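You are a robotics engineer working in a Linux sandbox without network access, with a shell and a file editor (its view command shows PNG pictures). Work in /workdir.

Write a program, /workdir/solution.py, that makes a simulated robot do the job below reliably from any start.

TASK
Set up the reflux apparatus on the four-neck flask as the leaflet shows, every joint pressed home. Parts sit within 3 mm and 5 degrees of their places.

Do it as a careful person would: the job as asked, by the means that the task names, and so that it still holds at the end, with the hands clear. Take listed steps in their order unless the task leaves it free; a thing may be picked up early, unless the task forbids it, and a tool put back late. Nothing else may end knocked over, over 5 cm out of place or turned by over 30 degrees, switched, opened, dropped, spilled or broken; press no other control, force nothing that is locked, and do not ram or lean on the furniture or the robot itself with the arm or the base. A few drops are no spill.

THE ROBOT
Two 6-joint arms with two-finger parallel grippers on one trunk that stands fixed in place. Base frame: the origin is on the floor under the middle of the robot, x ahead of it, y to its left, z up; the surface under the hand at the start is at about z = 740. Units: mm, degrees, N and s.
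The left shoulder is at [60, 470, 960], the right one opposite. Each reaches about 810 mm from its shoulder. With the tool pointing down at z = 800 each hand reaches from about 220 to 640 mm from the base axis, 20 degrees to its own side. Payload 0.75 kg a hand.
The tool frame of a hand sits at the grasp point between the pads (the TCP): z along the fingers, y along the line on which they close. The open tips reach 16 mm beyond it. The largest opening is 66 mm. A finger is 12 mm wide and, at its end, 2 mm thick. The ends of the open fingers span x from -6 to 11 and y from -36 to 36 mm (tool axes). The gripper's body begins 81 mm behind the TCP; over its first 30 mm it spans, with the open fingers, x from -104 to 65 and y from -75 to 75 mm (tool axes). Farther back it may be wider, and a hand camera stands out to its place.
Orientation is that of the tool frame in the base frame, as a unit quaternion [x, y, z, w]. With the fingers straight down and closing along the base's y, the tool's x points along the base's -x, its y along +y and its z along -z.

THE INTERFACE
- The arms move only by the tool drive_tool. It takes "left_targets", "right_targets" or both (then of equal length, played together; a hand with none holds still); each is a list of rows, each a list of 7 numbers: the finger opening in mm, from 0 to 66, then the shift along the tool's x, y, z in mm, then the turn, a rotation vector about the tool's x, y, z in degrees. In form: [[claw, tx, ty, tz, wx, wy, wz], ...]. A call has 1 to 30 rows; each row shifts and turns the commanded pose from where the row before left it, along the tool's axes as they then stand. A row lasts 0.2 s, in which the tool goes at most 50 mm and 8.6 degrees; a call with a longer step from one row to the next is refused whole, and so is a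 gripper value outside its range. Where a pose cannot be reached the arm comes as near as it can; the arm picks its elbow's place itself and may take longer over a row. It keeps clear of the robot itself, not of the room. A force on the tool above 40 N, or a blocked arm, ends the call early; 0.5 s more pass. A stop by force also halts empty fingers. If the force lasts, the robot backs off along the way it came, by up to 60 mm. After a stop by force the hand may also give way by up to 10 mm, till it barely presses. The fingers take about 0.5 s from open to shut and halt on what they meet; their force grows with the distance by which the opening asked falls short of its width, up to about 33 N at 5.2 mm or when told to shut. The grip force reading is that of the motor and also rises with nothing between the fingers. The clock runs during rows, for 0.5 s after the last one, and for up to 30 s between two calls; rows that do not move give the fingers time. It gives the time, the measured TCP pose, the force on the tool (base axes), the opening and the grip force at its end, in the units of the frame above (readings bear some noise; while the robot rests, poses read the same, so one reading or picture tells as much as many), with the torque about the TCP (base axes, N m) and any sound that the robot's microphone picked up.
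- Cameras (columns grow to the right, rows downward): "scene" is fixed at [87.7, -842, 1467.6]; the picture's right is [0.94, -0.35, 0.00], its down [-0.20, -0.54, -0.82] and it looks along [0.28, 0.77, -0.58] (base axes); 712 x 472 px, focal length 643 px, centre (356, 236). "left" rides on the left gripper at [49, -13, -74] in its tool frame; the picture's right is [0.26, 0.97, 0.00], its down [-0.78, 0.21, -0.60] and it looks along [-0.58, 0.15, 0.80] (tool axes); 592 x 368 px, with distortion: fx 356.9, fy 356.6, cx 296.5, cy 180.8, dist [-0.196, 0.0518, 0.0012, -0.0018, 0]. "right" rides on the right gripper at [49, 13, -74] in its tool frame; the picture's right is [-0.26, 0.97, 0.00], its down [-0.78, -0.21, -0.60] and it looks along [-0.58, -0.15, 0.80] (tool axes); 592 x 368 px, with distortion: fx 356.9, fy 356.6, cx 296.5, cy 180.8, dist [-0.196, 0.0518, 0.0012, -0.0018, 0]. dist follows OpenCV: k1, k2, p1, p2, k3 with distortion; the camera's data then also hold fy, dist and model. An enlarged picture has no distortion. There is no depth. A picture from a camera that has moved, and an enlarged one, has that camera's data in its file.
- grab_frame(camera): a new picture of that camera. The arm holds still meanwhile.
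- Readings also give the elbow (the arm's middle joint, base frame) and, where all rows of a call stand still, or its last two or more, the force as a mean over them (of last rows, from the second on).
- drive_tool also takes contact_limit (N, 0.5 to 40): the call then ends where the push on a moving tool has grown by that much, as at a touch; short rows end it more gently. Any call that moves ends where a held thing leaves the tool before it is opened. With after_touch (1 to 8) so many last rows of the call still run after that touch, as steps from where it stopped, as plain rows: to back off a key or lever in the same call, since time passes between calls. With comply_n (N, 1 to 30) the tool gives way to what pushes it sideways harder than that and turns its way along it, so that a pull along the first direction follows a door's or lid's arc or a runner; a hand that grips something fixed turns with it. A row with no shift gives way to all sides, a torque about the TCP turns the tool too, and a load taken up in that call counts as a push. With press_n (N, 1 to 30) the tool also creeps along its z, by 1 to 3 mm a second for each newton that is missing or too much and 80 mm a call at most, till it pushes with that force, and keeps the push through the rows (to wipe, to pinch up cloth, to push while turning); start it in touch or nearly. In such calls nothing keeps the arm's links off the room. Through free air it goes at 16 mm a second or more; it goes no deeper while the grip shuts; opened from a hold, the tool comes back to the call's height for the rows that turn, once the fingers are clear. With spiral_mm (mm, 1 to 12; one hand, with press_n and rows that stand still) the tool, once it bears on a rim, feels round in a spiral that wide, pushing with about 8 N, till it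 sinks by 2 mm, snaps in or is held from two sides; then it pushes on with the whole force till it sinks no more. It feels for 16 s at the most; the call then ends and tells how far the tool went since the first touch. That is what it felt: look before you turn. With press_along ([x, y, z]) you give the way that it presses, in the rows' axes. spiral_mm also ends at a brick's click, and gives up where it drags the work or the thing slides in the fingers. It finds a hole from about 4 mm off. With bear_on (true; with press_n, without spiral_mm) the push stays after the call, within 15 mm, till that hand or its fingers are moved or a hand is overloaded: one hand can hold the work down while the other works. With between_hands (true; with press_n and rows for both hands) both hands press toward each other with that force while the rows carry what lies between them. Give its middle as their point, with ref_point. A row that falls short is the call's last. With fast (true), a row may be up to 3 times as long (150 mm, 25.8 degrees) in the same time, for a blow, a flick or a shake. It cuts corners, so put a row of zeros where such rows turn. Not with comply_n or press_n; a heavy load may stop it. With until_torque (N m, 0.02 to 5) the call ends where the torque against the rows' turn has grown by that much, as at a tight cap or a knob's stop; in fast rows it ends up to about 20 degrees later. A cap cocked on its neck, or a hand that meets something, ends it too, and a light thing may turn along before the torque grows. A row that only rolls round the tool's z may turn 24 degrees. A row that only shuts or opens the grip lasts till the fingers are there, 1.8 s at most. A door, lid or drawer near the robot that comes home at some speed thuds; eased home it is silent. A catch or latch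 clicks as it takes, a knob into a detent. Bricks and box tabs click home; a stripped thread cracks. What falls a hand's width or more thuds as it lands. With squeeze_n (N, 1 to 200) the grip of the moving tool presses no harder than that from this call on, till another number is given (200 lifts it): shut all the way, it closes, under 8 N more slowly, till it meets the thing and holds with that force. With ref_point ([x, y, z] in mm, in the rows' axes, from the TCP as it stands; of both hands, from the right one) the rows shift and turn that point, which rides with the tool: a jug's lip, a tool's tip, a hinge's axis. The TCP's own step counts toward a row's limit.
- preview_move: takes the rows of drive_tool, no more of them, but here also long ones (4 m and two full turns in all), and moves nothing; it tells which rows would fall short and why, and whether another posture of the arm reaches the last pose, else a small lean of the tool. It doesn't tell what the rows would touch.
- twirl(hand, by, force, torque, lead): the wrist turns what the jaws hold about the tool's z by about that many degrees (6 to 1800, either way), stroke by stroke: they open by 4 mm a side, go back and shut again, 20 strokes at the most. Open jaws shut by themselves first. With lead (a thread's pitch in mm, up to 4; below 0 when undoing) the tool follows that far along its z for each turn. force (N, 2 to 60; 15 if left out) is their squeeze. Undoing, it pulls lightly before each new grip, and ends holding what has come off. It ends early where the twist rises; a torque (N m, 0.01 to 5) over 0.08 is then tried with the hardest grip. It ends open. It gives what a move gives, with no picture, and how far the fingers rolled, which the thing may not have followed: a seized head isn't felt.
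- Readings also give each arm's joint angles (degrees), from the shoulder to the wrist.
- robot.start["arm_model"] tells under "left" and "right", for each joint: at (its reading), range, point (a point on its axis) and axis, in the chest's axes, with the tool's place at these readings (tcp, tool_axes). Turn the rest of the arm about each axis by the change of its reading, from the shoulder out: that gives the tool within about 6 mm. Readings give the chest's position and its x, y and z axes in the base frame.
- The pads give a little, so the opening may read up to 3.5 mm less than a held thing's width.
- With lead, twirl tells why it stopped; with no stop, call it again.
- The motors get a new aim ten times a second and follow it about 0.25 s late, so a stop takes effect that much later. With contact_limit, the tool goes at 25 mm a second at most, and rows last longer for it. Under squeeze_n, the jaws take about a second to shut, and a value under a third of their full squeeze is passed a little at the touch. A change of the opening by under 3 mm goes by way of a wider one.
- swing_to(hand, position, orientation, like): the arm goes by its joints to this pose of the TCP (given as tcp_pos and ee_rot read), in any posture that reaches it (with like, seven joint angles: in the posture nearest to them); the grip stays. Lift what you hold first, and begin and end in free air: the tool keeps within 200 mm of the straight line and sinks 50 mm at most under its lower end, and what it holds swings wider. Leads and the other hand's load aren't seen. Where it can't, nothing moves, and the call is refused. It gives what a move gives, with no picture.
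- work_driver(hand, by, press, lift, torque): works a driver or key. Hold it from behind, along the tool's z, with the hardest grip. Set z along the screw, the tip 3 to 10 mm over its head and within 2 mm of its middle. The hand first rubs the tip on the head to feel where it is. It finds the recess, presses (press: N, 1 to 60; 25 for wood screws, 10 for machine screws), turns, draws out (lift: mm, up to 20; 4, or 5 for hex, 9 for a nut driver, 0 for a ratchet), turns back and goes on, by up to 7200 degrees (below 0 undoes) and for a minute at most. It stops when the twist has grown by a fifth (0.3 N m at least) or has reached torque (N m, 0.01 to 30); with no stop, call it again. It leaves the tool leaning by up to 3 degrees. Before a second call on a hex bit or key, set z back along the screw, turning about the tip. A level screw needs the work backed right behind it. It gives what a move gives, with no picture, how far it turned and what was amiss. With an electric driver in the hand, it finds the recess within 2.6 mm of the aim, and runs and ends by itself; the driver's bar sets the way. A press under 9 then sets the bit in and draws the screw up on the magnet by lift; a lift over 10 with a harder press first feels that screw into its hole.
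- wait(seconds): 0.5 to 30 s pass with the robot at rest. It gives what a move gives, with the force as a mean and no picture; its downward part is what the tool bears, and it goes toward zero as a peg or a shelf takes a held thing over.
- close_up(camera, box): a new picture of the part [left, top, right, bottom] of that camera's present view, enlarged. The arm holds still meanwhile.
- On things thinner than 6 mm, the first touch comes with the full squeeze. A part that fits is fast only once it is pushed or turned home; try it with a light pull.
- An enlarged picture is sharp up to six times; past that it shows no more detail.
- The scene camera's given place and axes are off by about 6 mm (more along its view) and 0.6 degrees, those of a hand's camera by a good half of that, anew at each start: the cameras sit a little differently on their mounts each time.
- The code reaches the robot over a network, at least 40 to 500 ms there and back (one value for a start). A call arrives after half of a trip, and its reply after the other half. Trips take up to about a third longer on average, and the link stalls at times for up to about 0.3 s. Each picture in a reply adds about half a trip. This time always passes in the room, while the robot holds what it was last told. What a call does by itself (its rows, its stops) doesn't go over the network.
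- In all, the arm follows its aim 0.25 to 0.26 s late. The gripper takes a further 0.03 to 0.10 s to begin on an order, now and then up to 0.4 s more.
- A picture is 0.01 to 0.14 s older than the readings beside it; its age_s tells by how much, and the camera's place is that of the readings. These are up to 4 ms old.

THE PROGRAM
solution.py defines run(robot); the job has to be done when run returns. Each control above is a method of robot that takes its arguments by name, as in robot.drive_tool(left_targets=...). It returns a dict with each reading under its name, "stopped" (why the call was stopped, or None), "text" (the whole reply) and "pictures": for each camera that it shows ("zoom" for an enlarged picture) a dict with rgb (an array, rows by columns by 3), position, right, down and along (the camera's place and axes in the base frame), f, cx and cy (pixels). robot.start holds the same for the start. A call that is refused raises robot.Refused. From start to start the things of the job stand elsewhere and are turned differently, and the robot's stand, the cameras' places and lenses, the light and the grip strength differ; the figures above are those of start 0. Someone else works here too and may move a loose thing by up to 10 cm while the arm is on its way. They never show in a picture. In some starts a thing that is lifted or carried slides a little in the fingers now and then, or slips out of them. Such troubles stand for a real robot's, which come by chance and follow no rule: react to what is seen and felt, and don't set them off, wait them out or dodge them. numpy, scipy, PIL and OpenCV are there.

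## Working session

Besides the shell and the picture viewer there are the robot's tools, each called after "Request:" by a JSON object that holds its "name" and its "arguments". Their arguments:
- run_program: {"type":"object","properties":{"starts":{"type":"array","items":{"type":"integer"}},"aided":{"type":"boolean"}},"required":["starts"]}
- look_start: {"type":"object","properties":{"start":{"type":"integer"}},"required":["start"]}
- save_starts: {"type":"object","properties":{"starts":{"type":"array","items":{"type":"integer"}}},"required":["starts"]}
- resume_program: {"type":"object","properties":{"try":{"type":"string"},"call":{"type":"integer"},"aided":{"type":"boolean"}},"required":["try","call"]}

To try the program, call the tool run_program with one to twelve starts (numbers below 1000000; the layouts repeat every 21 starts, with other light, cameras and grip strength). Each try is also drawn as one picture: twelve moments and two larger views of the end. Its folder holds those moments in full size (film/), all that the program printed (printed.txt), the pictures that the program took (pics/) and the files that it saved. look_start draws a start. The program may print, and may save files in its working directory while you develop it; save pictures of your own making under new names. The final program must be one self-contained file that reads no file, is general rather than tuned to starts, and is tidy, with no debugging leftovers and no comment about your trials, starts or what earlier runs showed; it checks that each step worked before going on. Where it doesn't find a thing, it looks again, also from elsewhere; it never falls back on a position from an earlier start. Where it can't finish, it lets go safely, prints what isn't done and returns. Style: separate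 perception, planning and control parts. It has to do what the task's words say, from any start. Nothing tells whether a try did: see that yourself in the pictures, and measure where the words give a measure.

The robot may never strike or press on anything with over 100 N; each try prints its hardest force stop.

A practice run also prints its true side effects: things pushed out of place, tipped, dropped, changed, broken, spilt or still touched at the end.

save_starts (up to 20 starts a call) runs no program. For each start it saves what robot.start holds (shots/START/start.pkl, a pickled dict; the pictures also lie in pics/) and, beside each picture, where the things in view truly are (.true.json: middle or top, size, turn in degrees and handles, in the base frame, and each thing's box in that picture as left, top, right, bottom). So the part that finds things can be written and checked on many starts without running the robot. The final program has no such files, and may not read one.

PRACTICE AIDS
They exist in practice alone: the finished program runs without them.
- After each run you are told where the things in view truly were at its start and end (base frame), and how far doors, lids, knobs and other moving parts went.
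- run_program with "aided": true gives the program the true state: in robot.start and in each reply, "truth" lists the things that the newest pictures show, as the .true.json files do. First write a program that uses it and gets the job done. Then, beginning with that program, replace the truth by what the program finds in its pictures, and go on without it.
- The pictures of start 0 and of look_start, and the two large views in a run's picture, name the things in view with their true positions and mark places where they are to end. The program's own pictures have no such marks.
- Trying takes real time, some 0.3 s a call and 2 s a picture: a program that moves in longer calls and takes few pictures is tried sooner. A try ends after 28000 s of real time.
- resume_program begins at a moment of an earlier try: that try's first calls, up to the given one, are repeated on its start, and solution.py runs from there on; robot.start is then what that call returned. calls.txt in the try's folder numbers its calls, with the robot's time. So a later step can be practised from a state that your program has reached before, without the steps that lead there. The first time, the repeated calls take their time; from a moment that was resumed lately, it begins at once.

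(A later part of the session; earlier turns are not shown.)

```bash
cd /workdir; cat src/00_head.py src/10_geometry.py src/15_shapes.py
```

```text
"""Sets up the reflux apparatus on the four-neck flask as the leaflet shows."""
import base64
import copy
import io
import itertools
import lzma
import re
from dataclasses import dataclass, field, replace
from functools import cache, cached_property

import cv2
import numpy as np
from scipy.linalg import block_diag
from scipy.spatial.transform import Rotation
# --------------------------------------------------------------------------
# Geometry
# --------------------------------------------------------------------------
X_AXIS, Y_AXIS, UP = np.eye(3)
TABLE = 740.0
HANDS = ('left', 'right')


def other(hand):
    return HANDS[hand == HANDS[0]]


def norm(v):
    return np.linalg.norm(v, axis=-1)


def unit(v):
    v = np.asarray(v, float)
    return v / np.maximum(norm(v), 1e-12)[..., None]


def rotation(vector):
    """Rotation matrices from rotation vectors in degrees."""
    vector = np.array(vector, float)
    return Rotation.from_rotvec(vector.reshape(-1, 3), degrees=True).as_matrix().reshape(vector.shape + (3,))


def turn_of(matrix):
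    """Rotation vectors in degrees from rotation matrices."""
    matrix = np.array(matrix)
    return Rotation.from_matrix(matrix.reshape(-1, 3, 3)).as_rotvec(degrees=True).reshape(matrix.shape[:-1])


def about(axis, degrees):
    """Rotations about coordinate axis 0, 1 or 2."""
    angle = np.radians(degrees)
    matrix = np.zeros(np.shape(angle) + (3, 3))
    i, j = (axis + 1) % 3, (axis + 2) % 3
    matrix[..., axis, axis] = 1
    matrix[..., i, i] = matrix[..., j, j] = np.cos(angle)
    matrix[..., j, i] = np.sin(angle)
    matrix[..., i, j] = -np.sin(angle)
    return matrix


def pose(matrix=np.eye(3), place=(0, 0, 0)):
    matrix, place = np.asarray(matrix, float), np.asarray(place, float)
    result = np.zeros(np.broadcast_shapes(matrix.shape[:-2], place.shape[:-1]) + (4, 4))
    result[..., :3, :3], result[..., :3, 3], result[..., 3, 3] = matrix, place, 1
    return result


def inverse(frame):
    back = np.swapaxes(frame[..., :3, :3], -1, -2)
    return pose(back, -(back @ frame[..., :3, 3:])[..., 0])


def carry(frame, points):
    """Points given in one or many frames, in the axes that the frames are given in."""
    points = np.asarray(points, float)
    if points.ndim == 1:
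        return frame[..., :3, :3] @ points + frame[..., :3, 3]
    return points @ np.swapaxes(frame[..., :3, :3], -1, -2) + frame[..., None, :3, 3]


def shifted(frame, shift):
    return pose(frame[..., :3, :3], frame[..., :3, 3] + shift)


def nudged(frame, step):
    """The frame shifted by step[:3] and turned about its origin by step[3:], in base axes."""
    return pose(rotation(step[3:]) @ frame[:3, :3], frame[:3, 3] + step[:3])


def displaced(frame, step):
    """The frame shifted by step[:3] and turned by step[3:], in its own axes."""
    step = np.asarray(step, float)
    return frame @ pose(rotation(step[..., 3:]), step[..., :3])


def gap(start, end):
    """The step that nudges the frame start onto the frame end."""
    turn = end[..., :3, :3] @ np.swapaxes(start[..., :3, :3], -1, -2)
    return np.concatenate([end[..., :3, 3] - start[..., :3, 3], turn_of(turn)], -1)


def upright(x, y, z, yaw):
    return pose(about(2, yaw), np.stack(np.broadcast_arrays(x, y, z), -1))


def heading(vector):
    return np.degrees(np.arctan2(vector[..., 1], vector[..., 0]))


def angle_between(a, b):
    return np.degrees(np.arccos(np.clip((unit(a) * unit(b)).sum(-1), -1, 1)))


def wrapped(degrees):
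    return (degrees + 180) % 360 - 180


def frame_along(origin, axis, side=(0.31, 0.52, 0.13)):
    """A frame with its z along axis and its y as near to side as can be."""
    z = unit(axis)
    x = unit(np.cross(side, z))
    return pose(np.stack([x, np.cross(z, x), z], -1), origin)


def lifted(frame, distance):
    """The frame shifted along its own z."""
    return shifted(frame, frame[..., :3, 2] * np.asarray(distance, float)[..., None])


def combinations(*choices):
    """Every combination of the choices, as one array for each."""
    return [grid.ravel() for grid in np.meshgrid(*choices, indexing='ij')]


class Solids:
    """Boxes, cones and balls. A size is: half x, y and z, taper, padding; y < 0 makes it round."""

    def __init__(self, frames=(), sizes=()):
        self.frames = np.reshape(frames, (-1, 4, 4))
        self.sizes = np.reshape(sizes, (-1, 5))

    @classmethod
    def balls(cls, centres, radii):
        return cls(pose(place=centres), np.c_[np.zeros((len(radii), 4)), radii])

    def __add__(self, other):
        return Solids(np.r_[self.frames, other.frames], np.r_[self.sizes, other.sizes])

    def at(self, frame):
        return Solids(frame @ self.frames, self.sizes)

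    def _within(self, points, radii, far):
        """Those solids that may come within far of the balls."""
        low, high = points.min(0) - radii.max() - far, points.max(0) + radii.max() + far
        extents = np.abs(self.sizes[:, :3])
        extents[:, 1] = np.where(self.sizes[:, 1] < 0, extents[:, 0], extents[:, 1])
        extents = (np.abs(self.frames[:, :3, :3]) * (extents + np.abs(self.sizes[:, 3:4]) * extents[:, 2:])[:, None]).sum(2)
        extents += self.sizes[:, 4:]
        near = ((self.frames[:, :3, 3] + extents > low) & (self.frames[:, :3, 3] - extents < high)).all(1)
        return Solids(self.frames[near], self.sizes[near])

    def distance(self, points, radii=0.0, far=50.0):
        """From balls to the nearest solid: negative inside, and far at the most."""
        flat = np.reshape(points, (-1, 3)).astype('f4')
        radii = np.broadcast_to(radii, np.shape(points)[:-1]).ravel().astype('f4')
        result = np.full(len(flat), far, 'f4')
        near = self._within(flat, radii, far) if len(flat) else self
        turns, centres = near.frames[:, :3, :3].astype('f4'), near.frames[:, :3, 3].astype('f4')
        sizes = near.sizes.astype('f4')
        bounds = norm(np.maximum(sizes[:, :3], 0)) + sizes[:, 4] + np.float32(far + 2)
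        for first in range(0, len(flat), 4000):
            some, pads = flat[first:first + 4000], radii[first:first + 4000]
            apart = (some ** 2).sum(1)[:, None] + (centres ** 2).sum(1) - 2 * some @ centres.T
            i, j = np.nonzero(apart < (bounds + pads[:, None]) ** 2)
            x, y, z = np.einsum('nk,nkl->ln', some[i] - centres[j], turns[j])
            wide, deep, high, taper, pad = sizes[j].T
            over = np.where(deep < 0, np.hypot(x, y) - taper * z, np.abs(x)) - wide
            over = np.array([over, np.where(deep < 0, -far, np.abs(y) - deep), np.abs(z) - high])
            outside = np.sqrt((np.maximum(over, 0) ** 2).sum(0))
            np.minimum.at(result, first + i, outside + np.minimum(over.max(0), 0) - pad - pads[i])
        return result.reshape(np.shape(points)[:-1])
# --------------------------------------------------------------------------
# The things of the job: their sizes, and what the leaflet asks
# --------------------------------------------------------------------------
class Shape:
    """A rigid thing's solids, its visible edges and the marks by which it is recognised."""

    SPACING = 2.5

    def __init__(self, name):
        self.name = name
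        self.solids = Solids()
        self.creases = np.zeros((0, 6))     # point, direction
        self.flanks = np.zeros((0, 9))      # point on the axis, axis, radius, taper, side
        self.balls = np.zeros((0, 4))       # centre, radius
        self.marks, self.sockets, self.grips = [], {}, []
        self.length, self.depth, self.middle = 0.0, 0.0, 0.0

    def _steps(self, length):
        count = int(np.clip(length / self.SPACING, 3, 40))
        return (np.arange(count) + 0.5) / count

    def ring(self, z, radius, frame=pose()):
        turns = about(2, 360 * self._steps(6 * radius))
        points = carry(frame, radius * turns[..., 0] + z * UP)
        self.creases = np.r_[self.creases, np.c_[points, turns[..., 1] @ frame[:3, :3].T]]
        return self

    def line(self, start, end):
        points = start + (end - start) * (0.05 + 0.9 * self._steps(norm(end - start))[:, None])
        self.creases = np.r_[self.creases, np.c_[points, np.broadcast_to(unit(end - start), points.shape)]]
        return self

    def tube(self, low, high, radius, top_radius=None, rims='', flanks=True, frame=pose()):
        """A cylinder or cone along the frame's z; rims names its sharp ends, 'l'ow or 'h'igh."""
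        top_radius = top_radius or radius
        taper, mean = (top_radius - radius) / (high - low), (radius + top_radius) / 2
        self.solids += Solids(lifted(frame, (low + high) / 2), (mean, -1, (high - low) / 2, taper, 0))
        inset = min(0.5 * mean, (high - low) / 2)
        for z in np.linspace(low + inset, high - inset, int((high - low) / max(mean, 6)) + 1):
            self.balls = np.r_[self.balls, [[*carry(frame, z * UP), radius + taper * (z - low)]]]
        for rise, side in itertools.product((high - low) * self._steps(high - low), (1, -1) * flanks):
            flank = [*carry(frame, (low + rise) * UP), *frame[:3, 2], radius + taper * rise, taper, side]
            self.flanks = np.r_[self.flanks, [flank]]
        for end in rims:
            self.ring(*((low, radius) if end == 'l' else (high, top_radius)), frame)
        return self

    def block(self, low, high, edges='all', frame=pose()):
        """A box; edges is 'all', 'top' or 'none'."""
        low, high = np.array(low, float), np.array(high, float)
        self.solids += Solids(frame @ pose(place=(low + high) / 2), (*(high - low) / 2, 0, 0))
        corners = np.array(list(itertools.product(*zip(low, high))))
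        self.balls = np.r_[self.balls, np.c_[carry(frame, corners), np.ones(8)]]
        for a, b in itertools.combinations(corners, 2):
            if (a != b).sum() == 1 and (edges == 'all' or edges == 'top' and a[2] == b[2] == high[2]):
                self.line(carry(frame, a), carry(frame, b))
        return self

    def mark(self, label, *points):
        """Marks at the given points, or at the given heights on the axis."""
        for point in points:
            self.marks.append((f'{self.name} {label}', np.array(point if np.ndim(point) else point * UP, float)))
        return self

    @cached_property
    def mark_points(self):
        return np.array([point for _, point in self.marks])

    @cached_property
    def mark_labels(self):
        return np.array([LABELS.index(label) for label, _ in self.marks])

    def socket(self, name, mouth, large=False):
        """A ground socket whose mouth is the frame's origin, opening along its z."""
        self.sockets[name] = mouth
        length, low, high, rim = (18, 16.3, 17.8, 18.2) if large else (22, 10.9, 11.9, 13)
        self.tube(-length, -2.5, low, high, frame=mouth)
        return self.tube(-2.5, 0, rim, rims='lh', flanks=False, frame=mouth)

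    def outline(self, eye):
        """Points on the edges that an eye at this place would see, and the edges' directions."""
        centre, axis = self.flanks[:, :3], self.flanks[:, 3:6]
        radius, taper, side = self.flanks[:, 6:].T[..., None]
        height = ((eye - centre) * axis).sum(1, keepdims=True)
        across = eye - centre - height * axis
        cosine = (radius + taper * height) / np.maximum(norm(across), 1e-6)[:, None]
        seen = np.abs(cosine[:, 0]) < 0.9
        out = unit(across) * cosine + side * np.cross(axis, unit(across)) * np.sqrt(np.abs(1 - cosine ** 2))
        return (np.r_[self.creases[:, :3], (centre + radius * out)[seen]],
                np.r_[self.creases[:, 3:], unit(axis + taper * out)[seen]])


def part(name, length, depth, middle, grips):
    """A part: the origin is its tip and z its axis. A grip is a stretch: low, high, radius."""
    shape = Shape(name)
    shape.length, shape.depth, shape.middle, shape.grips = length, depth, middle, grips
    return shape.mark('tip', 0).mark('top', length)


def build_parts():
    sideways = pose(about(0, -90))
    cone = (0, 26, 8.7)
    septum = part('septum', 42, 26, 25, [(28, 42, 12.6), cone]).mark('neck', 27)
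    septum.tube(0, 28, 7.8, 9.7, 'l').tube(28, 41, 12.6, rims='lh')

    stopper = part('stopper', 44, 26, 26, [(29, 44, 12.6), cone]).mark('neck', 27)
    stopper.tube(0, 26.5, 7.8, 9.6, 'lh').tube(26.5, 28.7, 11.1, rims='l', flanks=False)
    stopper.tube(28.7, 43.5, 12.9, rims='lh')

    adapter = part('adapter', 58, 26, 32, [(41, 58, 12), cone]).mark('neck', 27)
    adapter.tube(0, 26.5, 7.8, 9.6, 'l').tube(26.5, 40.8, 11.1, rims='l').tube(40.8, 58, 12, rims='lh')
    adapter.ring(58, 5.7).sockets['top'] = pose(place=58 * UP)

    drier = part('drying tube', 86, 26, 50, [(44, 77, 13.5), cone]).mark('neck', 27).mark('beads', 60)
    drier.tube(0, 26.5, 7.8, 9.6, 'lh').tube(26.5, 44.4, 9, flanks=False).tube(44.4, 76.9, 13.5)
    drier.tube(76.9, 85, 11.9, 9.9, 'h', flanks=False)

    funnel = part('funnel', 181, 26, 95, [(84, 145, 16), (159, 178, 11.4), cone]).mark('neck', 27)
    funnel.mark('cock', 48.2).mark('handle', (0, 20, 48.2)).mark('foot', 82).mark('shoulder', 145)
    funnel.tube(0, 26.5, 7.8, 9.6, 'lh').tube(26.5, 58, 5, flanks=False).tube(58, 82, 5, 16).tube(82, 145, 16)
    funnel.tube(145, 159, 16, 10, flanks=False).socket('top', pose(place=181 * UP))
    funnel.tube(-13.9, 13.9, 6.3, rims='lh', frame=shifted(sideways, 48.2 * UP))
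    funnel.block((-11.5, 17, 45.7), (11.5, 22.5, 50.7))

    condenser = part('condenser', 189, 32, 95, [(54, 152, 17), (167, 186, 11.4), (0, 32, 13.6)])
    condenser.mark('neck', 33).mark('foot', 66.8).mark('shoulder', 142.6)
    condenser.mark('barb', (0, 33, 66.8), (0, 33, 142.6))
    condenser.tube(0, 32.2, 12.5, 14.7, 'lh').tube(32.2, 52, 14, flanks=False).tube(52, 152, 16.9, rims='h')
    condenser.tube(152, 167, 16, 10, flanks=False).socket('top', pose(place=189 * UP))
    for height in (66.8, 142.6):
        condenser.tube(18, 36.8, 3.5, rims='h', frame=shifted(sideways, height * UP))

    thermometer = part('thermometer', 207, 138, 110, [(153, 206, 3.5), (60, 137, 3.5)])
    thermometer.mark('stem', 80).mark('collar', 145).tube(0, 8, 3.5, flanks=False).tube(8, 138, 3.5)
    thermometer.tube(138, 152, 6.3, rims='lh').tube(152, 206.4, 3.5, rims='h')
    return {shape.name: shape for shape in (adapter, septum, condenser, funnel, drier, stopper, thermometer)}


def build_stand():
    """The flask on its stand: the origin lies on the table under the flask, x points to the rod."""
    stand, rod = Shape('stand'), pose(place=(85.1, 0, 0))
    stand.block((-61.4, -69.6, 0), (108.7, 69.6, 12), 'top').tube(12, 55.5, 53, rims='h')
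    stand.solids += Solids.balls([(0, 0, 65), (85.1, -22, 129)], [41.6, 11])
    stand.tube(12, 235.4, 5.9, rims='h', frame=rod).block((-12.2, -12.2, 117.1), (12.2, 12.2, 140.5), frame=rod)
    stand.tube(20, 73, 4.5, frame=pose(about(1, 90), 128.8 * UP)).tube(124.2, 133.5, 19.4, rims='lh')
    stand.tube(100, 141, 16, flanks=False).socket('centre', pose(place=159 * UP), large=True)
    for name, bearing in (('left', 90), ('front', 180), ('right', 270)):
        mouth = pose(about(2, bearing)) @ pose(about(1, 28), (49.1, 0, 145)) @ pose(about(2, -bearing))
        stand.socket(name, mouth).tube(-50, -22, 10, flanks=False, frame=mouth).mark('side', mouth[:3, 3])
    stand.mark('mouth', 159).mark('clamp', 129).mark('liquid', 65).mark('rod', (85.1, 0, 235.4))
    return stand.mark('boss', (85.1, 0, 129)).mark('corner', *itertools.product((-61.4, 108.7), (-69.6, 69.6), [12]))


def build_furniture():
    def cup(shape, label, y, top, radius, rim):
        place = pose(place=(0, y, 0))
        shape.tube(16, top - 2, radius, frame=place).tube(top - 2, top, rim, rims='h', flanks=False, frame=place)
        shape.ring(top, radius - 1.8, place).mark(label, (0, y, top)).sockets[y] = lifted(place, top)

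    holder, rack = Shape('holder'), Shape('rack')
    for shape in (holder, rack):
        shape.block((-45, -115, 0), (45, 115, 16), 'top')
    for y in (-84, -28, 28, 84):
        cup(rack, 'outer cup' if abs(y) > 50 else 'inner cup', y, 39, 11.2, 13.1)
    cup(holder, 'small cup', -75, 39, 11.2, 13.1)
    cup(holder, 'large cup', 75, 44.7, 16.2, 18.1)
    holder.tube(16, 85, 7.3, rims='h').mark('tube', 85).sockets['tube'] = pose(place=85 * UP)

    leaflet = Shape('leaflet').block((0, -210, 0), (8, 210, 299), 'none', pose(about(1, 27.5), (-96, 0, 0)))
    leaflet.block((-80, -210, 0), (97, 210, 6), 'none').block((42, -210, 0), (97, 210, 265), 'none')
    for label, y in (('left', 210), ('right', -210)):
        leaflet.mark(label + ' foot', (-96, y, 0)).mark(label + ' head', (42, y, 265))
    return {shape.name: shape for shape in (build_stand(), holder, rack, leaflet)}


PARTS, FURNITURE = build_parts(), build_furniture()
SHAPES = {**PARTS, **FURNITURE}
LABELS = sorted({label for shape in SHAPES.values() for label, _ in shape.marks}) + ['clutter', 'tray']

# The leaflet's steps: each part with the thing and the socket that take it.
STEPS = [{'adapter': ('stand', 'right'), 'septum': ('stand', 'front')},
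         {'condenser': ('stand', 'centre'), 'funnel': ('stand', 'left')},
         {'drying tube': ('condenser', 'top'), 'stopper': ('funnel', 'top'), 'thermometer': ('adapter', 'top')}]
SEATS = {name: seat for step in STEPS for name, seat in step.items()}
# Turns in the socket that point the hose barbs to the rod and the stopcock to the front.
FACINGS = {'condenser': -90.0, 'funnel': 90.0}
```

```bash
cd /workdir; cat src/20_kinematics.py src/22_body.py src/60_arm.py
```

```text
def stated_tool(reply, hand):
    return pose(Rotation.from_quat(reply[hand + '_ee_rot']).as_matrix(), reply[hand + '_tcp_pos'])


class Kinematics:
    """One arm's geometry. A posture is six joint readings in degrees, signed as on the right arm."""

    def __init__(self, start, hand):
        model = start['arm_model'][hand]
        chest = pose(np.transpose(start['chest axes']), start['chest position'])
        used = [0, 1, 3, 4, 5, 6]
        self.signs = np.array([-1, 1, 1, -1, 1, -1]) if hand == 'left' else np.ones(6)
        points = carry(chest, np.array(model['point'])[used])
        self.shoulder, elbow, wrist = points[1], points[2], points[4]
        self.upper, self.fore = norm(elbow - self.shoulder), norm(wrist - elbow)
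        self.hand = norm(carry(chest, model['tcp']) - wrist)
        self.crank = np.degrees(np.arctan2(60, 300))
        self.low, self.high = np.array(model['range'], float)[used].T
        self.base, self.offset = pose(place=self.shoulder), np.zeros(6)

    def corrected(self, base_error, offset):
        """The same arm with its base displaced and its joints' readings off by so much."""
        other = copy.copy(self)
        other.base, other.offset = displaced(self.base, base_error), offset
        return other

    def read(self, reply, hand):
        """The posture in a reply, made finer by the tool's pose."""
        coarse = np.array(reply[hand + '_joint angles'])[[0, 1, 3, 4, 5, 6]] * self.signs
        fine = self.nearest(stated_tool(reply, hand), coarse)
        return fine if np.abs(fine - coarse).max() < 0.6 else coarse

    def chain(self, q):
        """The elbow's and the wrist's places and the tool's pose."""
        q = q + self.offset
        waist = self.base[..., :3, :3] @ about(2, q[..., 0])
        elbow = self.base[..., :3, 3] + self.upper * (waist @ about(1, q[..., 1] + self.crank))[..., 2]
        forearm = waist @ about(1, q[..., 1] + q[..., 2])
        wrist = elbow + self.fore * forearm[..., 2]
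        tool = forearm @ about(2, q[..., 3]) @ about(1, q[..., 4]) @ about(2, q[..., 5])
        return elbow, wrist, pose(tool, wrist + self.hand * tool[..., 2])

    def forward(self, q):
        return self.chain(q)[2]

    def postures(self, tool):
        """Both wrist postures for tool poses, shape (..., 2, 6); NaN out of reach."""
        tool = inverse(self.base) @ tool
        reach = tool[..., :3, 3] - self.hand * tool[..., :3, 2]
        span = norm(reach)
        with np.errstate(invalid='ignore'):
            lift = np.arccos((self.upper ** 2 + span ** 2 - self.fore ** 2) / (2 * self.upper * span))
            bend = np.arccos((span ** 2 - self.upper ** 2 - self.fore ** 2) / (2 * self.upper * self.fore))
        q0 = heading(reach)
        q1 = np.degrees(np.arctan2(norm(reach[..., :2]), reach[..., 2]) - lift) - self.crank
        q2 = np.degrees(bend) + self.crank
        rest = np.swapaxes(about(2, q0) @ about(1, q1 + q2), -1, -2) @ tool[..., :3, :3]
        q3 = heading(rest[..., 2])
        q4 = np.degrees(np.arctan2(norm(rest[..., :2, 2]), rest[..., 2, 2]))
        q5 = np.degrees(np.arctan2(rest[..., 2, 1], -rest[..., 2, 0]))
        both = [np.stack([q0, q1, q2, q3, q4, q5], -1), np.stack([q0, q1, q2, q3 + 180, -q4, q5 + 180], -1)]
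        return wrapped(np.stack(both, -2) - self.offset)

    def nearest(self, tool, q):
        """The postures for tool poses that continue q, whatever the joints' ranges."""
        q = np.asarray(q, float)[..., None, :]
        options = q + wrapped(self.postures(tool) - q)
        second = norm(options[..., 1, :] - q[..., 0, :]) < norm(options[..., 0, :] - q[..., 0, :])
        return np.where(second[..., None], options[..., 1, :], options[..., 0, :])

    def room(self, q):
        """Degrees left to the nearest end of a joint's range; negative out of reach."""
        stretch = np.array([0, 0, 22, 0, 0, 0])
        return np.nan_to_num(np.minimum(q - self.low - stretch, self.high - q).min(-1), nan=-99)

    def loads(self, q):
        """Torques of the arm's own weight on its joints, in N m."""
        elbow, wrist, tool = self.chain(q)
        side = about(2, q[..., 0])[..., 1]
        pitch = (tool[..., :3, :3] @ about(2, -q[..., 5]))[..., 1]
        axes = [UP, side, side, unit(wrist - elbow), pitch, tool[..., :3, 2]]
        pivots = [self.shoulder, self.shoulder, elbow, wrist, wrist, wrist]
        links = [(1, 0.8, (self.shoulder + elbow) / 2), (2, 0.7, (elbow + wrist) / 2),
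                 (5, 0.9, carry(tool, (-15, 0, -100)))]
        return np.stack([sum(mass * (np.cross(middle - pivots[j], -0.0098 * UP) * axes[j]).sum(-1)
                             for last, mass, middle in links if j <= last) for j in range(6)], -1)
PLATFORM = Solids(pose(place=(-130, 0, TABLE)), (300, 700, 98, 0, 0))
TABLETOP = Solids(pose(place=(500, 0, TABLE - 300)), (1500, 1500, 300, 0, 0))


def hand_balls(hand, opening):
    """Balls that cover a gripper, in its tool frame: centre, radius, extra margin."""
    finger = [(14, 4.2, 1.2, 2), (9, 5, 2, 2.8), (3, 6, 3, 3.8), (-5, 7, 4.5, 5), (-16, 8, 7, 7),
              (-29, 9.5, 10, 9), (-44, 12, 13, 11), (-60, 11, 14, 11)]
    balls = [(x * spread, side * out, z, radius, min(3, max(0, -z / 15)))
             for z, spread, out, radius in finger for side in (1, -1) for x in ((-1, 0, 1) if z > 5 else (-1, 1))]
    balls += [(x, y, -83, 18, 6) for x in (-7, 7) for y in np.linspace(-62, 62, 6)]
    balls += [(32, 0, -85, 14, 5), (52, 13 if hand == 'right' else -13, -82, 17, 5), (-48, 0, -115, 20, 6),
              (-75, 0, -111, 29, 7), (-98, 0, -111, 29, 7)]
    balls = np.array(balls + [(-5, 0, z, 35, 7) for z in (-118, -145, -172)], float)
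    return balls + np.multiply.outer(opening, np.outer(np.sign(balls[:, 1]) * (balls[:, 2] > -70), (0, 0.5, 0, 0, 0)))


def hand_gaps(hand, tools, openings, solids, far):
    """From each ball of a gripper to the solids, margins taken off; tools has one more axis than openings."""
    balls = hand_balls(hand, openings)[..., None, :, :]
    return solids.distance(carry(tools, balls[..., :3]), balls[..., 3] + balls[..., 4], far)


def finger_solids(hand, opening):
    """The fingers as they hide things from their own camera."""
    balls = hand_balls(hand, opening)
    balls = balls[balls[:, 2] > -70]
    return Solids.balls(balls[:, :3], balls[:, 3] + 1.5)


def link_balls(kinematics, q):
    """The tool's pose, and balls that cover the forearm and the upper arm: centres and radius."""
    elbow, wrist, tool = kinematics.chain(q)
    share = np.linspace(0, 1, 8)[:-1, None]
    fore = wrist[..., None, :] + share * (elbow - wrist)[..., None, :]
    upper = elbow[..., None, :] + share * (kinematics.shoulder - elbow)[..., None, :]
    return tool, np.concatenate([fore, upper], -2), 40.0


def arm_solids(kinematics, hand, q, opening, margin=1.0):
    """An arm as it stands in the way of something else."""
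    tool, links, radius = link_balls(kinematics, q)
    balls = hand_balls(hand, opening)
    column = Solids(pose(place=kinematics.shoulder - 90 * UP), (85, -1, 135, 0, 0))
    return column + Solids.balls(np.r_[carry(tool, balls[:, :3]), links],
                                 np.r_[balls[:, 3] + margin * balls[:, 4], np.full(len(links), radius + margin * 12)])
# --------------------------------------------------------------------------
# Control
# --------------------------------------------------------------------------
class Setback(Exception):
    """A step did not come out as it was meant to."""


class Arm:
    """Drives one arm, making up for the sag and the friction of its soft joints."""

    SAG = np.array([0, 0.16, 0.15, 0.5, 0.35, 0.5])             # degrees for each N m of weight
    FRICTION = np.array([0.33, 0.25, 0.47, 0.12, 0.04, 0.12])   # degrees
    LOADED_FRICTION = np.array([0, 0.055, 0, 0, 0, 0])          # degrees for each N m
    STIFFNESS = np.array([1.3, 3.1, 3.3, 0.7, 1.05, 0.37])      # N m for each degree
    WIDEST = 66.0

    def __init__(self, robot, hand):
        self.robot, self.hand = robot, hand
        self.kinematics = Kinematics(robot.start, hand)
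        self.offset = np.zeros(6)       # true joint angles less their readings
        self.side = np.zeros(6)         # the way that each joint moved last
        self.claw = self.WIDEST
        self.sounds = []
        self._read(robot.start)
        self.aim = self.reading + self._lead(self.reading)

    def _read(self, reply):
        hand = self.hand
        tool = pose(Rotation.from_quat(reply[hand + '_ee_rot']).as_matrix(), reply[hand + '_tcp_pos'])
        coarse = self.kinematics.joints(reply, hand)
        fine = self.kinematics.nearest(tool, coarse)
        self.reading = fine if np.abs(fine - coarse).max() < 0.6 else coarse
        self.force, self.width = np.array(reply[hand + '_ft_force']), reply[hand + '_grip_width']
        self.stopped, self.text = reply.get('stopped'), reply.get('text', '')
        for line in self.text.splitlines():
            if line.startswith('heard:'):
                self.sounds += re.findall('[a-z]+', line[6:])

    @property
    def q(self):
        return self.reading + self.offset

    @property
    def tool(self):
        return self.kinematics.forward(self.q)

    def _lead(self, q):
        """How far the command has to lie ahead of joints that move the way they last did."""
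        loads = self.kinematics.loads(q)
        return -self.SAG * loads + (self.FRICTION + self.LOADED_FRICTION * np.abs(loads)) * self.side

    def _rows(self, aims):
        """Rows from the present command through the aims, rounded as the robot rounds them."""
        rows, last, commanded = [], self.aim, self.kinematics.forward(self.aim)
        for aim in aims:
            step = gap(self.kinematics.forward(last), self.kinematics.forward(aim))
            count = int(max(norm(step[:3]) / 47, norm(step[3:]) / 8.2)) + 1
            for share in np.arange(1, count + 1) / count:
                move = inverse(commanded) @ self.kinematics.forward(last + share * (aim - last))
                shift, turn = move[:3, 3].round(1), turn_of(move[:3, :3]).round(2)
                commanded = commanded @ pose(rotation(turn), shift)
                rows.append([float(value) for value in (self.claw, *shift, *turn)])
            last = aim
        return rows

    def _send(self, aims, **options):
        rows = self._rows(aims)
        for first in range(0, len(rows), 30):
            self._read(self.robot.drive_tool(**{self.hand + '_targets': rows[first:first + 30]}, **options))
            if self.stopped:
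                self.aim, self.side = self.reading.copy(), np.zeros(6)
                return
        self.aim = aims[-1]

    def _aims(self, path):
        aims = []
        for q, step in zip(path, np.diff(np.r_[[self.q], path], axis=0)):
            self.side = np.where(np.abs(step) > 0.01, np.sign(step), self.side)
            aims.append(q - self.offset + self._lead(q))
        return aims

    def follow(self, path):
        """Goes through free air by way of these postures, one for each row."""
        travel = np.abs(path[-1] - self.q).max()
        self._send(self._aims(path))
        if self.stopped:
            raise Setback(f'the {self.hand} arm was stopped: {self.stopped}')
        miss = self.q - path[-1]
        self.aim = self.aim + miss * min(1.0, 0.5 + travel / 10)
        if np.abs(miss).max() > 6:
            raise Setback(f'the {self.hand} arm did not get where it was sent')

    def travel(self, corners, speed=1.0):
        """Goes along straight lines between postures, easing into and out of each call."""
        fine = [self.q]
        for a, b in zip([self.q, *corners], corners):
            count = int(np.abs(b - a).max()) + 1
            fine += list(a + (b - a) * np.arange(1, count + 1)[:, None] / count)
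        fine = np.array(fine)
        tools = self.kinematics.forward(fine)
        turns = norm(turn_of(tools[1:, :3, :3] @ np.swapaxes(tools[:-1, :3, :3], 1, 2)))
        times = np.maximum.reduce([norm(np.diff(tools[:, :3, 3], axis=0)) / 36, turns / 7,
                                   np.abs(np.diff(fine, axis=0)).max(1) / 8]) / speed
        clock = np.r_[0, np.cumsum(times + 1e-6)]
        legs = np.linspace(0, clock[-1], int(clock[-1] / 22) + 2)
        for begin, end in zip(legs, legs[1:]):
            count = int(end - begin) + 4
            pace = np.minimum(np.minimum(np.arange(count) + 1, count - np.arange(count)) / 4, 1)
            moments = begin + (end - begin) * np.cumsum(pace) / pace.sum()
            self.follow(np.stack([np.interp(moments, clock, angles) for angles in fine.T], 1))

    def grip(self, opening, rows=3, **options):
        self.claw = float(np.clip(opening, 0, self.WIDEST))
        self._send([self.aim] * rows, **options)
```

```bash
cd /workdir; cat src/30_pictures.py src/32_marks.py src/35_world.py
```

```text
# --------------------------------------------------------------------------
# Perception: pictures
# --------------------------------------------------------------------------
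class Picture:
    """A picture with its lens. Points and rays are in the camera's frame; a ray is (x / z, y / z)."""

    def __init__(self, camera, data):
        self.camera, self.rgb = camera, data['rgb']
        self.size = np.array(self.rgb.shape[1::-1])
        self.focal = np.array([data['f'], data.get('fy', data['f'])])
        self.centre = np.array([data['cx'], data['cy']])
        self.lens = np.array(data.get('dist', np.zeros(5)), float)
        axes = np.column_stack([data['right'], data['down'], data['along']])
        self.stated = pose(Rotation.from_matrix(axes).as_matrix(), data['position'])

    def _bend(self, rays):
        k1, k2, p1, p2, _ = self.lens
        x, y, square = rays[..., 0], rays[..., 1], (rays ** 2).sum(-1)
        skew = np.stack([2 * p1 * x * y + p2 * (square + 2 * x * x), 2 * p2 * x * y + p1 * (square + 2 * y * y)], -1)
        return rays * (k1 * square + k2 * square ** 2)[..., None] + skew

    def pixels(self, points):
        rays = points[..., :2] / np.maximum(points[..., 2:], 1e-3)
        return (rays + self._bend(np.clip(rays, -1.3, 1.3))) * self.focal + self.centre

    def rays(self, pixels):
        rays = bent = (pixels - self.centre) / self.focal
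        for _ in range(12):
            rays = bent - self._bend(rays)
        return rays

    def shows(self, points, border=0.0):
        pixels = self.pixels(points)
        return (points[..., 2] > 20) & ((pixels > border) & (pixels < self.size - border)).all(-1)

    @cached_property
    def tones(self):
        """Smoothed colours on a scale on which the grain is even."""
        return 22 * np.sqrt(cv2.GaussianBlur(self.rgb.astype('f4'), (0, 0), 0.7) + 10)

    def edges_near(self, pixels, along, reach):
        """The best edge within reach across each given pixel and direction, and its weight."""
        across = along[:, ::-1] * [1, -1]
        count = int(2 * reach.max()) + 3
        steps = np.arange(-count, count + 1) / 2
        grid = (pixels - 0.5)[:, None, None] + across[:, None, None] * steps[:, None, None]
        grid = (grid + along[:, None, None] * [[-1.5], [0], [1.5]]).reshape(len(pixels), -1, 2).astype('f4')
        tones = cv2.remap(self.tones, grid, None, cv2.INTER_LINEAR, borderMode=cv2.BORDER_REPLICATE)
        tones = tones.reshape(len(pixels), -1, 3, 3).mean(2)
        slope = norm(tones[:, 2:] - tones[:, :-2]) / np.sqrt(3)
        before, here, after = slope[:, :-2], slope[:, 1:-1], slope[:, 2:]
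        share = steps[2:-2] / reach[:, None]
        merit = ((here > before) & (here >= after) & (np.abs(share) <= 1)) * np.minimum(here, 15)
        best = np.arange(len(pixels)), (merit * np.exp(-1.4 * share ** 2)).argmax(1)
        bend = np.minimum(before[best] - 2 * here[best] + after[best], -1e-6)
        offset = steps[2:-2][best[1]] + np.clip((before[best] - after[best]) / bend / 4, -0.5, 0.5)
        return pixels + offset[:, None] * across, np.clip((merit[best] - 1.5) / 5, 0, 1)


def in_sight(points, eye, screens, clear=0.0):
    """Whether an eye sees points past the solids; what lies within clear of a point hides nothing."""
    way = norm(eye - points)[:, None]
    steps = np.c_[np.tile(0.7 * np.arange(1, 21) ** 2, (len(way), 1)), way - np.arange(30, 115, 7)]
    passed = points[:, None] + unit(eye - points)[:, None] * steps[..., None]
    return ~((screens.distance(passed, far=1.0) < -0.15) & (steps > clear) & (steps < way - 25)).any(1)


def visible_outline(picture, eye, shape, frame, screens):
    """Points on a thing's edges that a picture shows, and their directions, in the thing's frame."""
    relative = inverse(eye) @ frame
    points, directions = shape.outline(inverse(relative)[:3, 3])
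    shown = picture.shows(carry(relative, points), 5)
    shown[shown] = in_sight(carry(frame, points[shown]), eye[:3, 3], screens)
    return points[shown], directions[shown]


def edge_lines(picture, relative, points, directions, reach):
    """Finds a thing's edges within reach mm. A line holds a point of the thing, and the normal,
    the offset and the weight of the line of rays on which that point was seen."""
    seen = carry(relative, points)
    ahead = seen + 0.1 * directions @ relative[:3, :3].T
    pixels, scale = picture.pixels(seen), picture.focal[0] / seen[:, 2]
    reach = np.maximum(reach * scale, 1.5)
    found, weight = picture.edges_near(pixels, unit(picture.pixels(ahead) - pixels), reach)
    weight /= 1 + (norm(found - pixels) / (0.35 * reach)) ** 2
    weight *= picture.focal[0] ** 2 / (10 * (0.5 ** 2 + (0.15 * scale) ** 2))
    normals = unit(ahead[:, :2] / ahead[:, 2:] - seen[:, :2] / seen[:, 2:])[:, ::-1] * [1, -1]
    return np.c_[points, normals, (picture.rays(found) * normals).sum(1), weight]
# --------------------------------------------------------------------------
# Perception: marks
# --------------------------------------------------------------------------
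class MarkFinder:
    """A small convolutional network that gives each label's likelihood in each cell of 4 x 4 pixels."""

    LEVELS = (1.0, 0.5)     # reductions at which a picture is searched
    COARSEST = 0.5          # pixels for each mm, from which on a mark is found
    FINEST = 2.4            # pixels for each mm, up to which a level serves

    def __init__(self):
        packed = np.load(io.BytesIO(lzma.decompress(base64.b85decode(''.join(NETWORK.split())))))
        arrays = [packed[name] for name in packed.files]
        self.layers = [(weights * scales.astype('f4'), bias.astype('f4'))
                       for weights, (scales, bias) in zip(arrays[::2], arrays[1::2])]

    def _likelihoods(self, rgb):
        layers = iter(self.layers)

        def convolve(x):
            weights, bias = next(layers)
            size = len(weights)
            padded = np.pad(x, [(size // 2, size // 2)] * 2 + [(0, 0)])
            return bias + sum(padded[i:i + x.shape[0], j:j + x.shape[1]] @ weights[i, j]
                              for i in range(size) for j in range(size))

        def layer(x):
            return convolve(np.maximum(x, 0))

        def fold(x, k):
            rows, columns = x.shape[0] // k, x.shape[1] // k
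            return x.reshape(rows, k, columns, -1).swapaxes(1, 2).reshape(rows, columns, -1)

        def unfold(x):
            return x.reshape(*x.shape[:2], 2, -1).swapaxes(1, 2).reshape(2 * x.shape[0], 2 * x.shape[1], -1)

        rgb = np.pad(rgb, [(0, -rgb.shape[0] % 32), (0, -rgb.shape[1] % 32), (0, 0)], constant_values=100)
        x = convolve(fold(0.35 * (np.sqrt(rgb.astype('f4')) - 10), 4))
        x, finer = x + layer(x), []
        for _ in range(3):
            finer.append(x)
            x = layer(fold(x, 2))
            x = x + layer(x)
            x = x + layer(x)
        while finer:
            x = finer.pop() + unfold(layer(x))
            x = x + layer(x)
        return 1 / (1 + np.exp(-np.clip(layer(layer(x)), -20, 20)))

    def find(self, picture):
        found, near = [], np.arange(-2, 3)
        for level in self.LEVELS:
            chance = self._likelihoods(cv2.resize(picture.rgb, None, fx=level, fy=level, interpolation=cv2.INTER_AREA))
            row, column, label = np.nonzero((chance > 0.2) & (chance == cv2.dilate(chance, np.ones((3, 3), 'u1'))))
            around = np.pad(chance, [(2, 2), (2, 2), (0, 0)])[
                row[:, None, None] + 2 + near[:, None], column[:, None, None] + 2 + near, label[:, None, None]] ** 2
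            cells = np.c_[column, row] + np.c_[around.sum(1) @ near, around.sum(2) @ near] / around.sum((1, 2))[:, None]
            rays = picture.rays((cells + 0.5) * 4 / level)
            found.append(np.c_[label, rays, chance[row, column, label], np.full(len(label), level)])
        found = np.concatenate(found)
        return Marks(found[:, 0].astype(int), found[:, 1:3], found[:, 3], found[:, 4], picture.focal[0])


@dataclass
class Marks:
    """The marks that were found in one picture."""
    labels: np.ndarray
    rays: np.ndarray
    scores: np.ndarray
    levels: np.ndarray
    focal: float

    def merits(self, shape, relative, slack):
        """How well each found mark fits each mark of a thing, whose place is slack mm in doubt."""
        seen = carry(relative, shape.mark_points)[..., None, :]
        scale = self.focal / np.maximum(seen[..., 2], 1e-3)
        serves = self.levels == np.where(scale > MarkFinder.FINEST, *MarkFinder.LEVELS[::-1])
        apart = norm(seen[..., :2] * (scale / self.focal)[..., None] - self.rays) * self.focal
        apart /= np.hypot(3 / self.levels, np.reshape(slack, (-1, 1)) * scale)
        fits = serves & (shape.mark_labels[:, None] == self.labels) & (apart < 3) & (seen[..., 2] > 30)
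        merits = fits * self.scores / (1 + apart ** 2)
        return merits * (merits >= merits.max(-2, keepdims=True))

    def lines(self, shape, relative, slack):
        """Two lines, as for edges, through each mark that fits the thing."""
        merits = self.merits(shape, relative, slack)
        mark, found = np.nonzero(merits > np.maximum(merits.max(1, keepdims=True, initial=0) - 1e-9, 0))
        weights = merits[mark, found] * (self.focal * self.levels[found] / 1.3) ** 2
        return np.concatenate([np.c_[shape.mark_points[mark], np.tile(normal, (len(mark), 1)),
                                     self.rays[found] @ normal, weights] for normal in np.eye(2)])

    def sights(self, label, eye):
        """Directions, in base axes, in which an eye found a label, and their scores."""
        chosen = self.labels == label
        return unit(np.c_[self.rays[chosen], np.ones(chosen.sum())] @ eye[:3, :3].T), self.scores[chosen]


@dataclass
class View:
    """A picture with its marks, and both arms' postures and openings when it was taken."""
    picture: Picture
    marks: Marks
    postures: dict
    openings: dict
# --------------------------------------------------------------------------
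# Perception: where everything is
# --------------------------------------------------------------------------
class World:
    """One joint estimate, with its covariance, of the arms' errors, the cameras' places and the things' poses.

    Each has a slot of six numbers. Those of a thing displace its anchor, which is a frame in base
    axes, or in the tool's axes while a hand holds the thing.
    """

    ARM_SPREADS = {'base': (5, 2.5, 1.2, 0.3, 0.35, 0.1), 'joints': (1, 0.6, 0.6, 2.7, 2.2, 2.7),
                   'camera': (2.8, 2.8, 4, 0.3, 0.3, 0.3)}
    SCENE_SPREAD = (5, 5, 9, 0.5, 0.5, 0.5)
    SHAKE = (0.3, 0.3, 0.3, 0.06, 0.06, 0.06)       # of one picture's viewpoint
    MISFIT = (0.2, 0.2, 0.2, 0.2, 0.2, 0.3)         # of a shape's fit in one picture
    MARK_ROUNDS = (1.5, 0.8, 0.4, 0.2, 0.1, 0)      # shares of the doubt within which marks are paired
    EDGE_ROUNDS = (2.0, 1.6, 1.2, 1.0)              # mm within which edges are sought

    def __init__(self, start):
        self.nominal = {hand: Kinematics(start, hand) for hand in HANDS}
        keys = [*itertools.product(HANDS, self.ARM_SPREADS), 'scene', *SHAPES]
        self.slots = {key: np.arange(6 * i, 6 * i + 6) for i, key in enumerate(keys)}
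        self.mean, self.covariance = np.zeros(6 * len(keys)), np.eye(6 * len(keys))
        self.anchors, self.holders, self.clutter = {}, {}, Solids()
        self.cameras = {name: Picture(name, data).stated for name, data in start['pictures'].items()}
        self._reset('scene', self.SCENE_SPREAD)
        for hand in HANDS:
            self.cameras[hand] = inverse(stated_tool(start, hand)) @ self.cameras[hand]
            for kind, spread in self.ARM_SPREADS.items():
                self._reset((hand, kind), spread)

    def _reset(self, key, spread):
        slot = self.slots[key]
        self.mean[slot] = self.covariance[slot] = self.covariance[:, slot] = 0
        self.covariance[slot, slot] = np.square(spread)

    def put(self, name, anchor, spread, holder=None):
        """Starts a thing's estimate afresh; the spread is in mm and degrees along its own axes."""
        self.anchors[name], self.holders[name] = anchor, holder
        self._reset(name, spread)

    def loosen(self, name, spread, axes=np.eye(3)):
        """Allows for a move of a thing by the spread, along axes given in the thing's frame."""
        move = block_diag(axes, axes) * spread
        self.covariance[np.ix_(self.slots[name], self.slots[name])] += move @ move.T

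    def forget(self, name):
        self.anchors.pop(name, None)
        self.holders.pop(name, None)

    def _values(self, key, state):
        return (self.mean if state is None else state)[..., self.slots[key]]

    def kinematics(self, hand, state=None):
        return self.nominal[hand].corrected(self._values((hand, 'base'), state), self._values((hand, 'joints'), state))

    def mount(self, hand, state=None):
        return displaced(self.cameras[hand], self._values((hand, 'camera'), state))

    def eye(self, camera, postures, state=None):
        if camera == 'scene':
            return displaced(self.cameras[camera], self._values(camera, state))
        return self.kinematics(camera, state).forward(postures[camera]) @ self.mount(camera, state)

    def local(self, name, state=None):
        """A thing's frame in the axes of its anchor."""
        return displaced(self.anchors[name], self._values(name, state))

    def frame(self, name, postures=None, state=None):
        hand = self.holders[name]
        local = self.local(name, state)
        return self.kinematics(hand, state).forward(postures[hand]) @ local if hand else local

    def doubt(self, function):
        """The covariance of a function of the state."""
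        values = function(self.mean + 0.01 * np.eye(len(self.mean) + 1)[:, 1:])
        slopes = 100 * (values[1:] - values[0])
        return slopes.T @ self.covariance @ slopes

    def solids(self, postures, without=()):
        return sum((SHAPES[name].solids.at(self.frame(name, postures)) for name in self.anchors if name not in without),
                   self.clutter)

    def screens(self, camera, postures, openings, without=()):
        """Whatever can hide something from a camera."""
        solids = self.solids(postures, without)
        for hand in HANDS:
            if hand == camera:
                solids += finger_solids(hand, openings[hand]).at(self.kinematics(hand).forward(postures[hand]))
            else:
                solids += arm_solids(self.kinematics(hand), hand, postures[hand], openings[hand], margin=0)
        return solids

    def _sightings(self, views, state):
        """Each view with each thing, the thing's pose in the camera, and that pose's slopes by the state."""
        states = state + 0.01 * np.eye(len(state) + 1)[:, 1:]
        for i, view in enumerate(views):
            shake = states[:, len(self.mean) + 6 * i:][:, :6]
            eyes = displaced(self.eye(view.picture.camera, view.postures, states), shake)
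            for name in self.anchors:
                if view.picture.shows(carry(inverse(eyes[0]) @ self.frame(name, view.postures, state),
                                            SHAPES[name].mark_points), -40).any():
                    relative = inverse(eyes) @ self.frame(name, view.postures, states)
                    step = 100 * (inverse(relative[0]) @ relative[1:] - np.eye(4))
                    slopes = np.c_[step[:, :3, 3], np.degrees(step[:, [2, 0, 1], [1, 2, 0]])].T
                    yield (i, name), eyes[0], relative[0], slopes

    def _pull(self, lines, relative):
        """The normal equations by which lines displace a thing, weakened by the misfit."""
        seen, normals = carry(relative, lines[:, :3]), lines[:, 3:5]
        offsets = (normals * seen[:, :2]).sum(1) / seen[:, 2]
        push = np.c_[normals, -offsets] / seen[:, 2:] @ relative[:3, :3]
        slopes = np.c_[push, np.radians(np.cross(lines[:, :3], push))]
        weighted = slopes.T * lines[:, 6]
        normal = weighted @ slopes
        weaken = np.linalg.inv(np.eye(6) + normal * np.square(self.MISFIT))
        return weaken @ normal, weaken @ weighted @ (lines[:, 5] - offsets)

    @staticmethod
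    def _mark_doubts(shape, covariance):
        """By how many mm a thing's marks may lie off, for a covariance of its pose."""
        levers = np.radians(np.cross(np.eye(3), shape.mark_points[:, None]))
        slopes = np.concatenate([np.broadcast_to(np.eye(3), levers.shape), levers], 1)
        return np.sqrt(np.einsum('nik,ij,njk->n', slopes, covariance, slopes))

    def absorb(self, views, edges=True):
        """Corrects the estimate by the marks, and then by the edges, that these views show."""
        prior = np.r_[self.mean, np.zeros(6 * len(views))]
        covariance = block_diag(self.covariance, np.diag(np.tile(np.square(self.SHAKE), len(views))))
        information, state, doubts, outlines = np.linalg.inv(covariance), prior, {}, {}
        for share, reach in [(share, 0) for share in self.MARK_ROUNDS] + [(0, r) for r in self.EDGE_ROUNDS * edges]:
            normal, pull = information.copy(), information @ (prior - state)
            for key, eye, relative, slopes in self._sightings(views, state):
                view, shape = views[key[0]], SHAPES[key[1]]
                if key not in doubts:
                    doubts[key] = self._mark_doubts(shape, slopes @ covariance @ slopes.T)
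                lines = view.marks.lines(shape, relative, share * doubts[key])
                if reach and len(lines) >= 4:
                    if key not in outlines:
                        screens = self.screens(view.picture.camera, view.postures, view.openings)
                        outlines[key] = visible_outline(view.picture, eye, shape, eye @ relative, screens)
                    if len(outlines[key][0]):
                        lines = np.r_[lines, edge_lines(view.picture, relative, *outlines[key], reach)]
                weight, force = self._pull(lines, relative)
                normal += slopes.T @ (weight + weight.T) / 2 @ slopes
                pull += slopes.T @ force
            state = state + np.linalg.solve(normal, pull)
            self.mean = state[:len(self.mean)].copy()
        covariance = np.linalg.inv(normal)[:len(self.mean), :len(self.mean)]
        self.covariance = (covariance + covariance.T) / 2

    def evidence(self, name, view):
        """How many of a thing's marks a view should show, how many it does, and how many lie elsewhere."""
        shape, camera = SHAPES[name], view.picture.camera
        eye, frame = self.eye(camera, view.postures), self.frame(name, view.postures)
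        seen = carry(inverse(eye) @ frame, shape.mark_points)
        due = view.picture.shows(seen, 6) & (view.marks.focal > MarkFinder.COARSEST * seen[:, 2])
        screens = self.screens(camera, view.postures, view.openings, without=[name])
        due &= in_sight(carry(frame, shape.mark_points), eye[:3, 3], screens, clear=3)
        shown = view.marks.merits(shape, inverse(eye) @ frame, 1.0).max(1, initial=0) > 0.2
        strong = np.isin(shape.mark_labels, view.marks.labels[view.marks.scores > 0.6])
        return (due | shown).sum(), shown.sum(), (strong & ~shown).sum()
```

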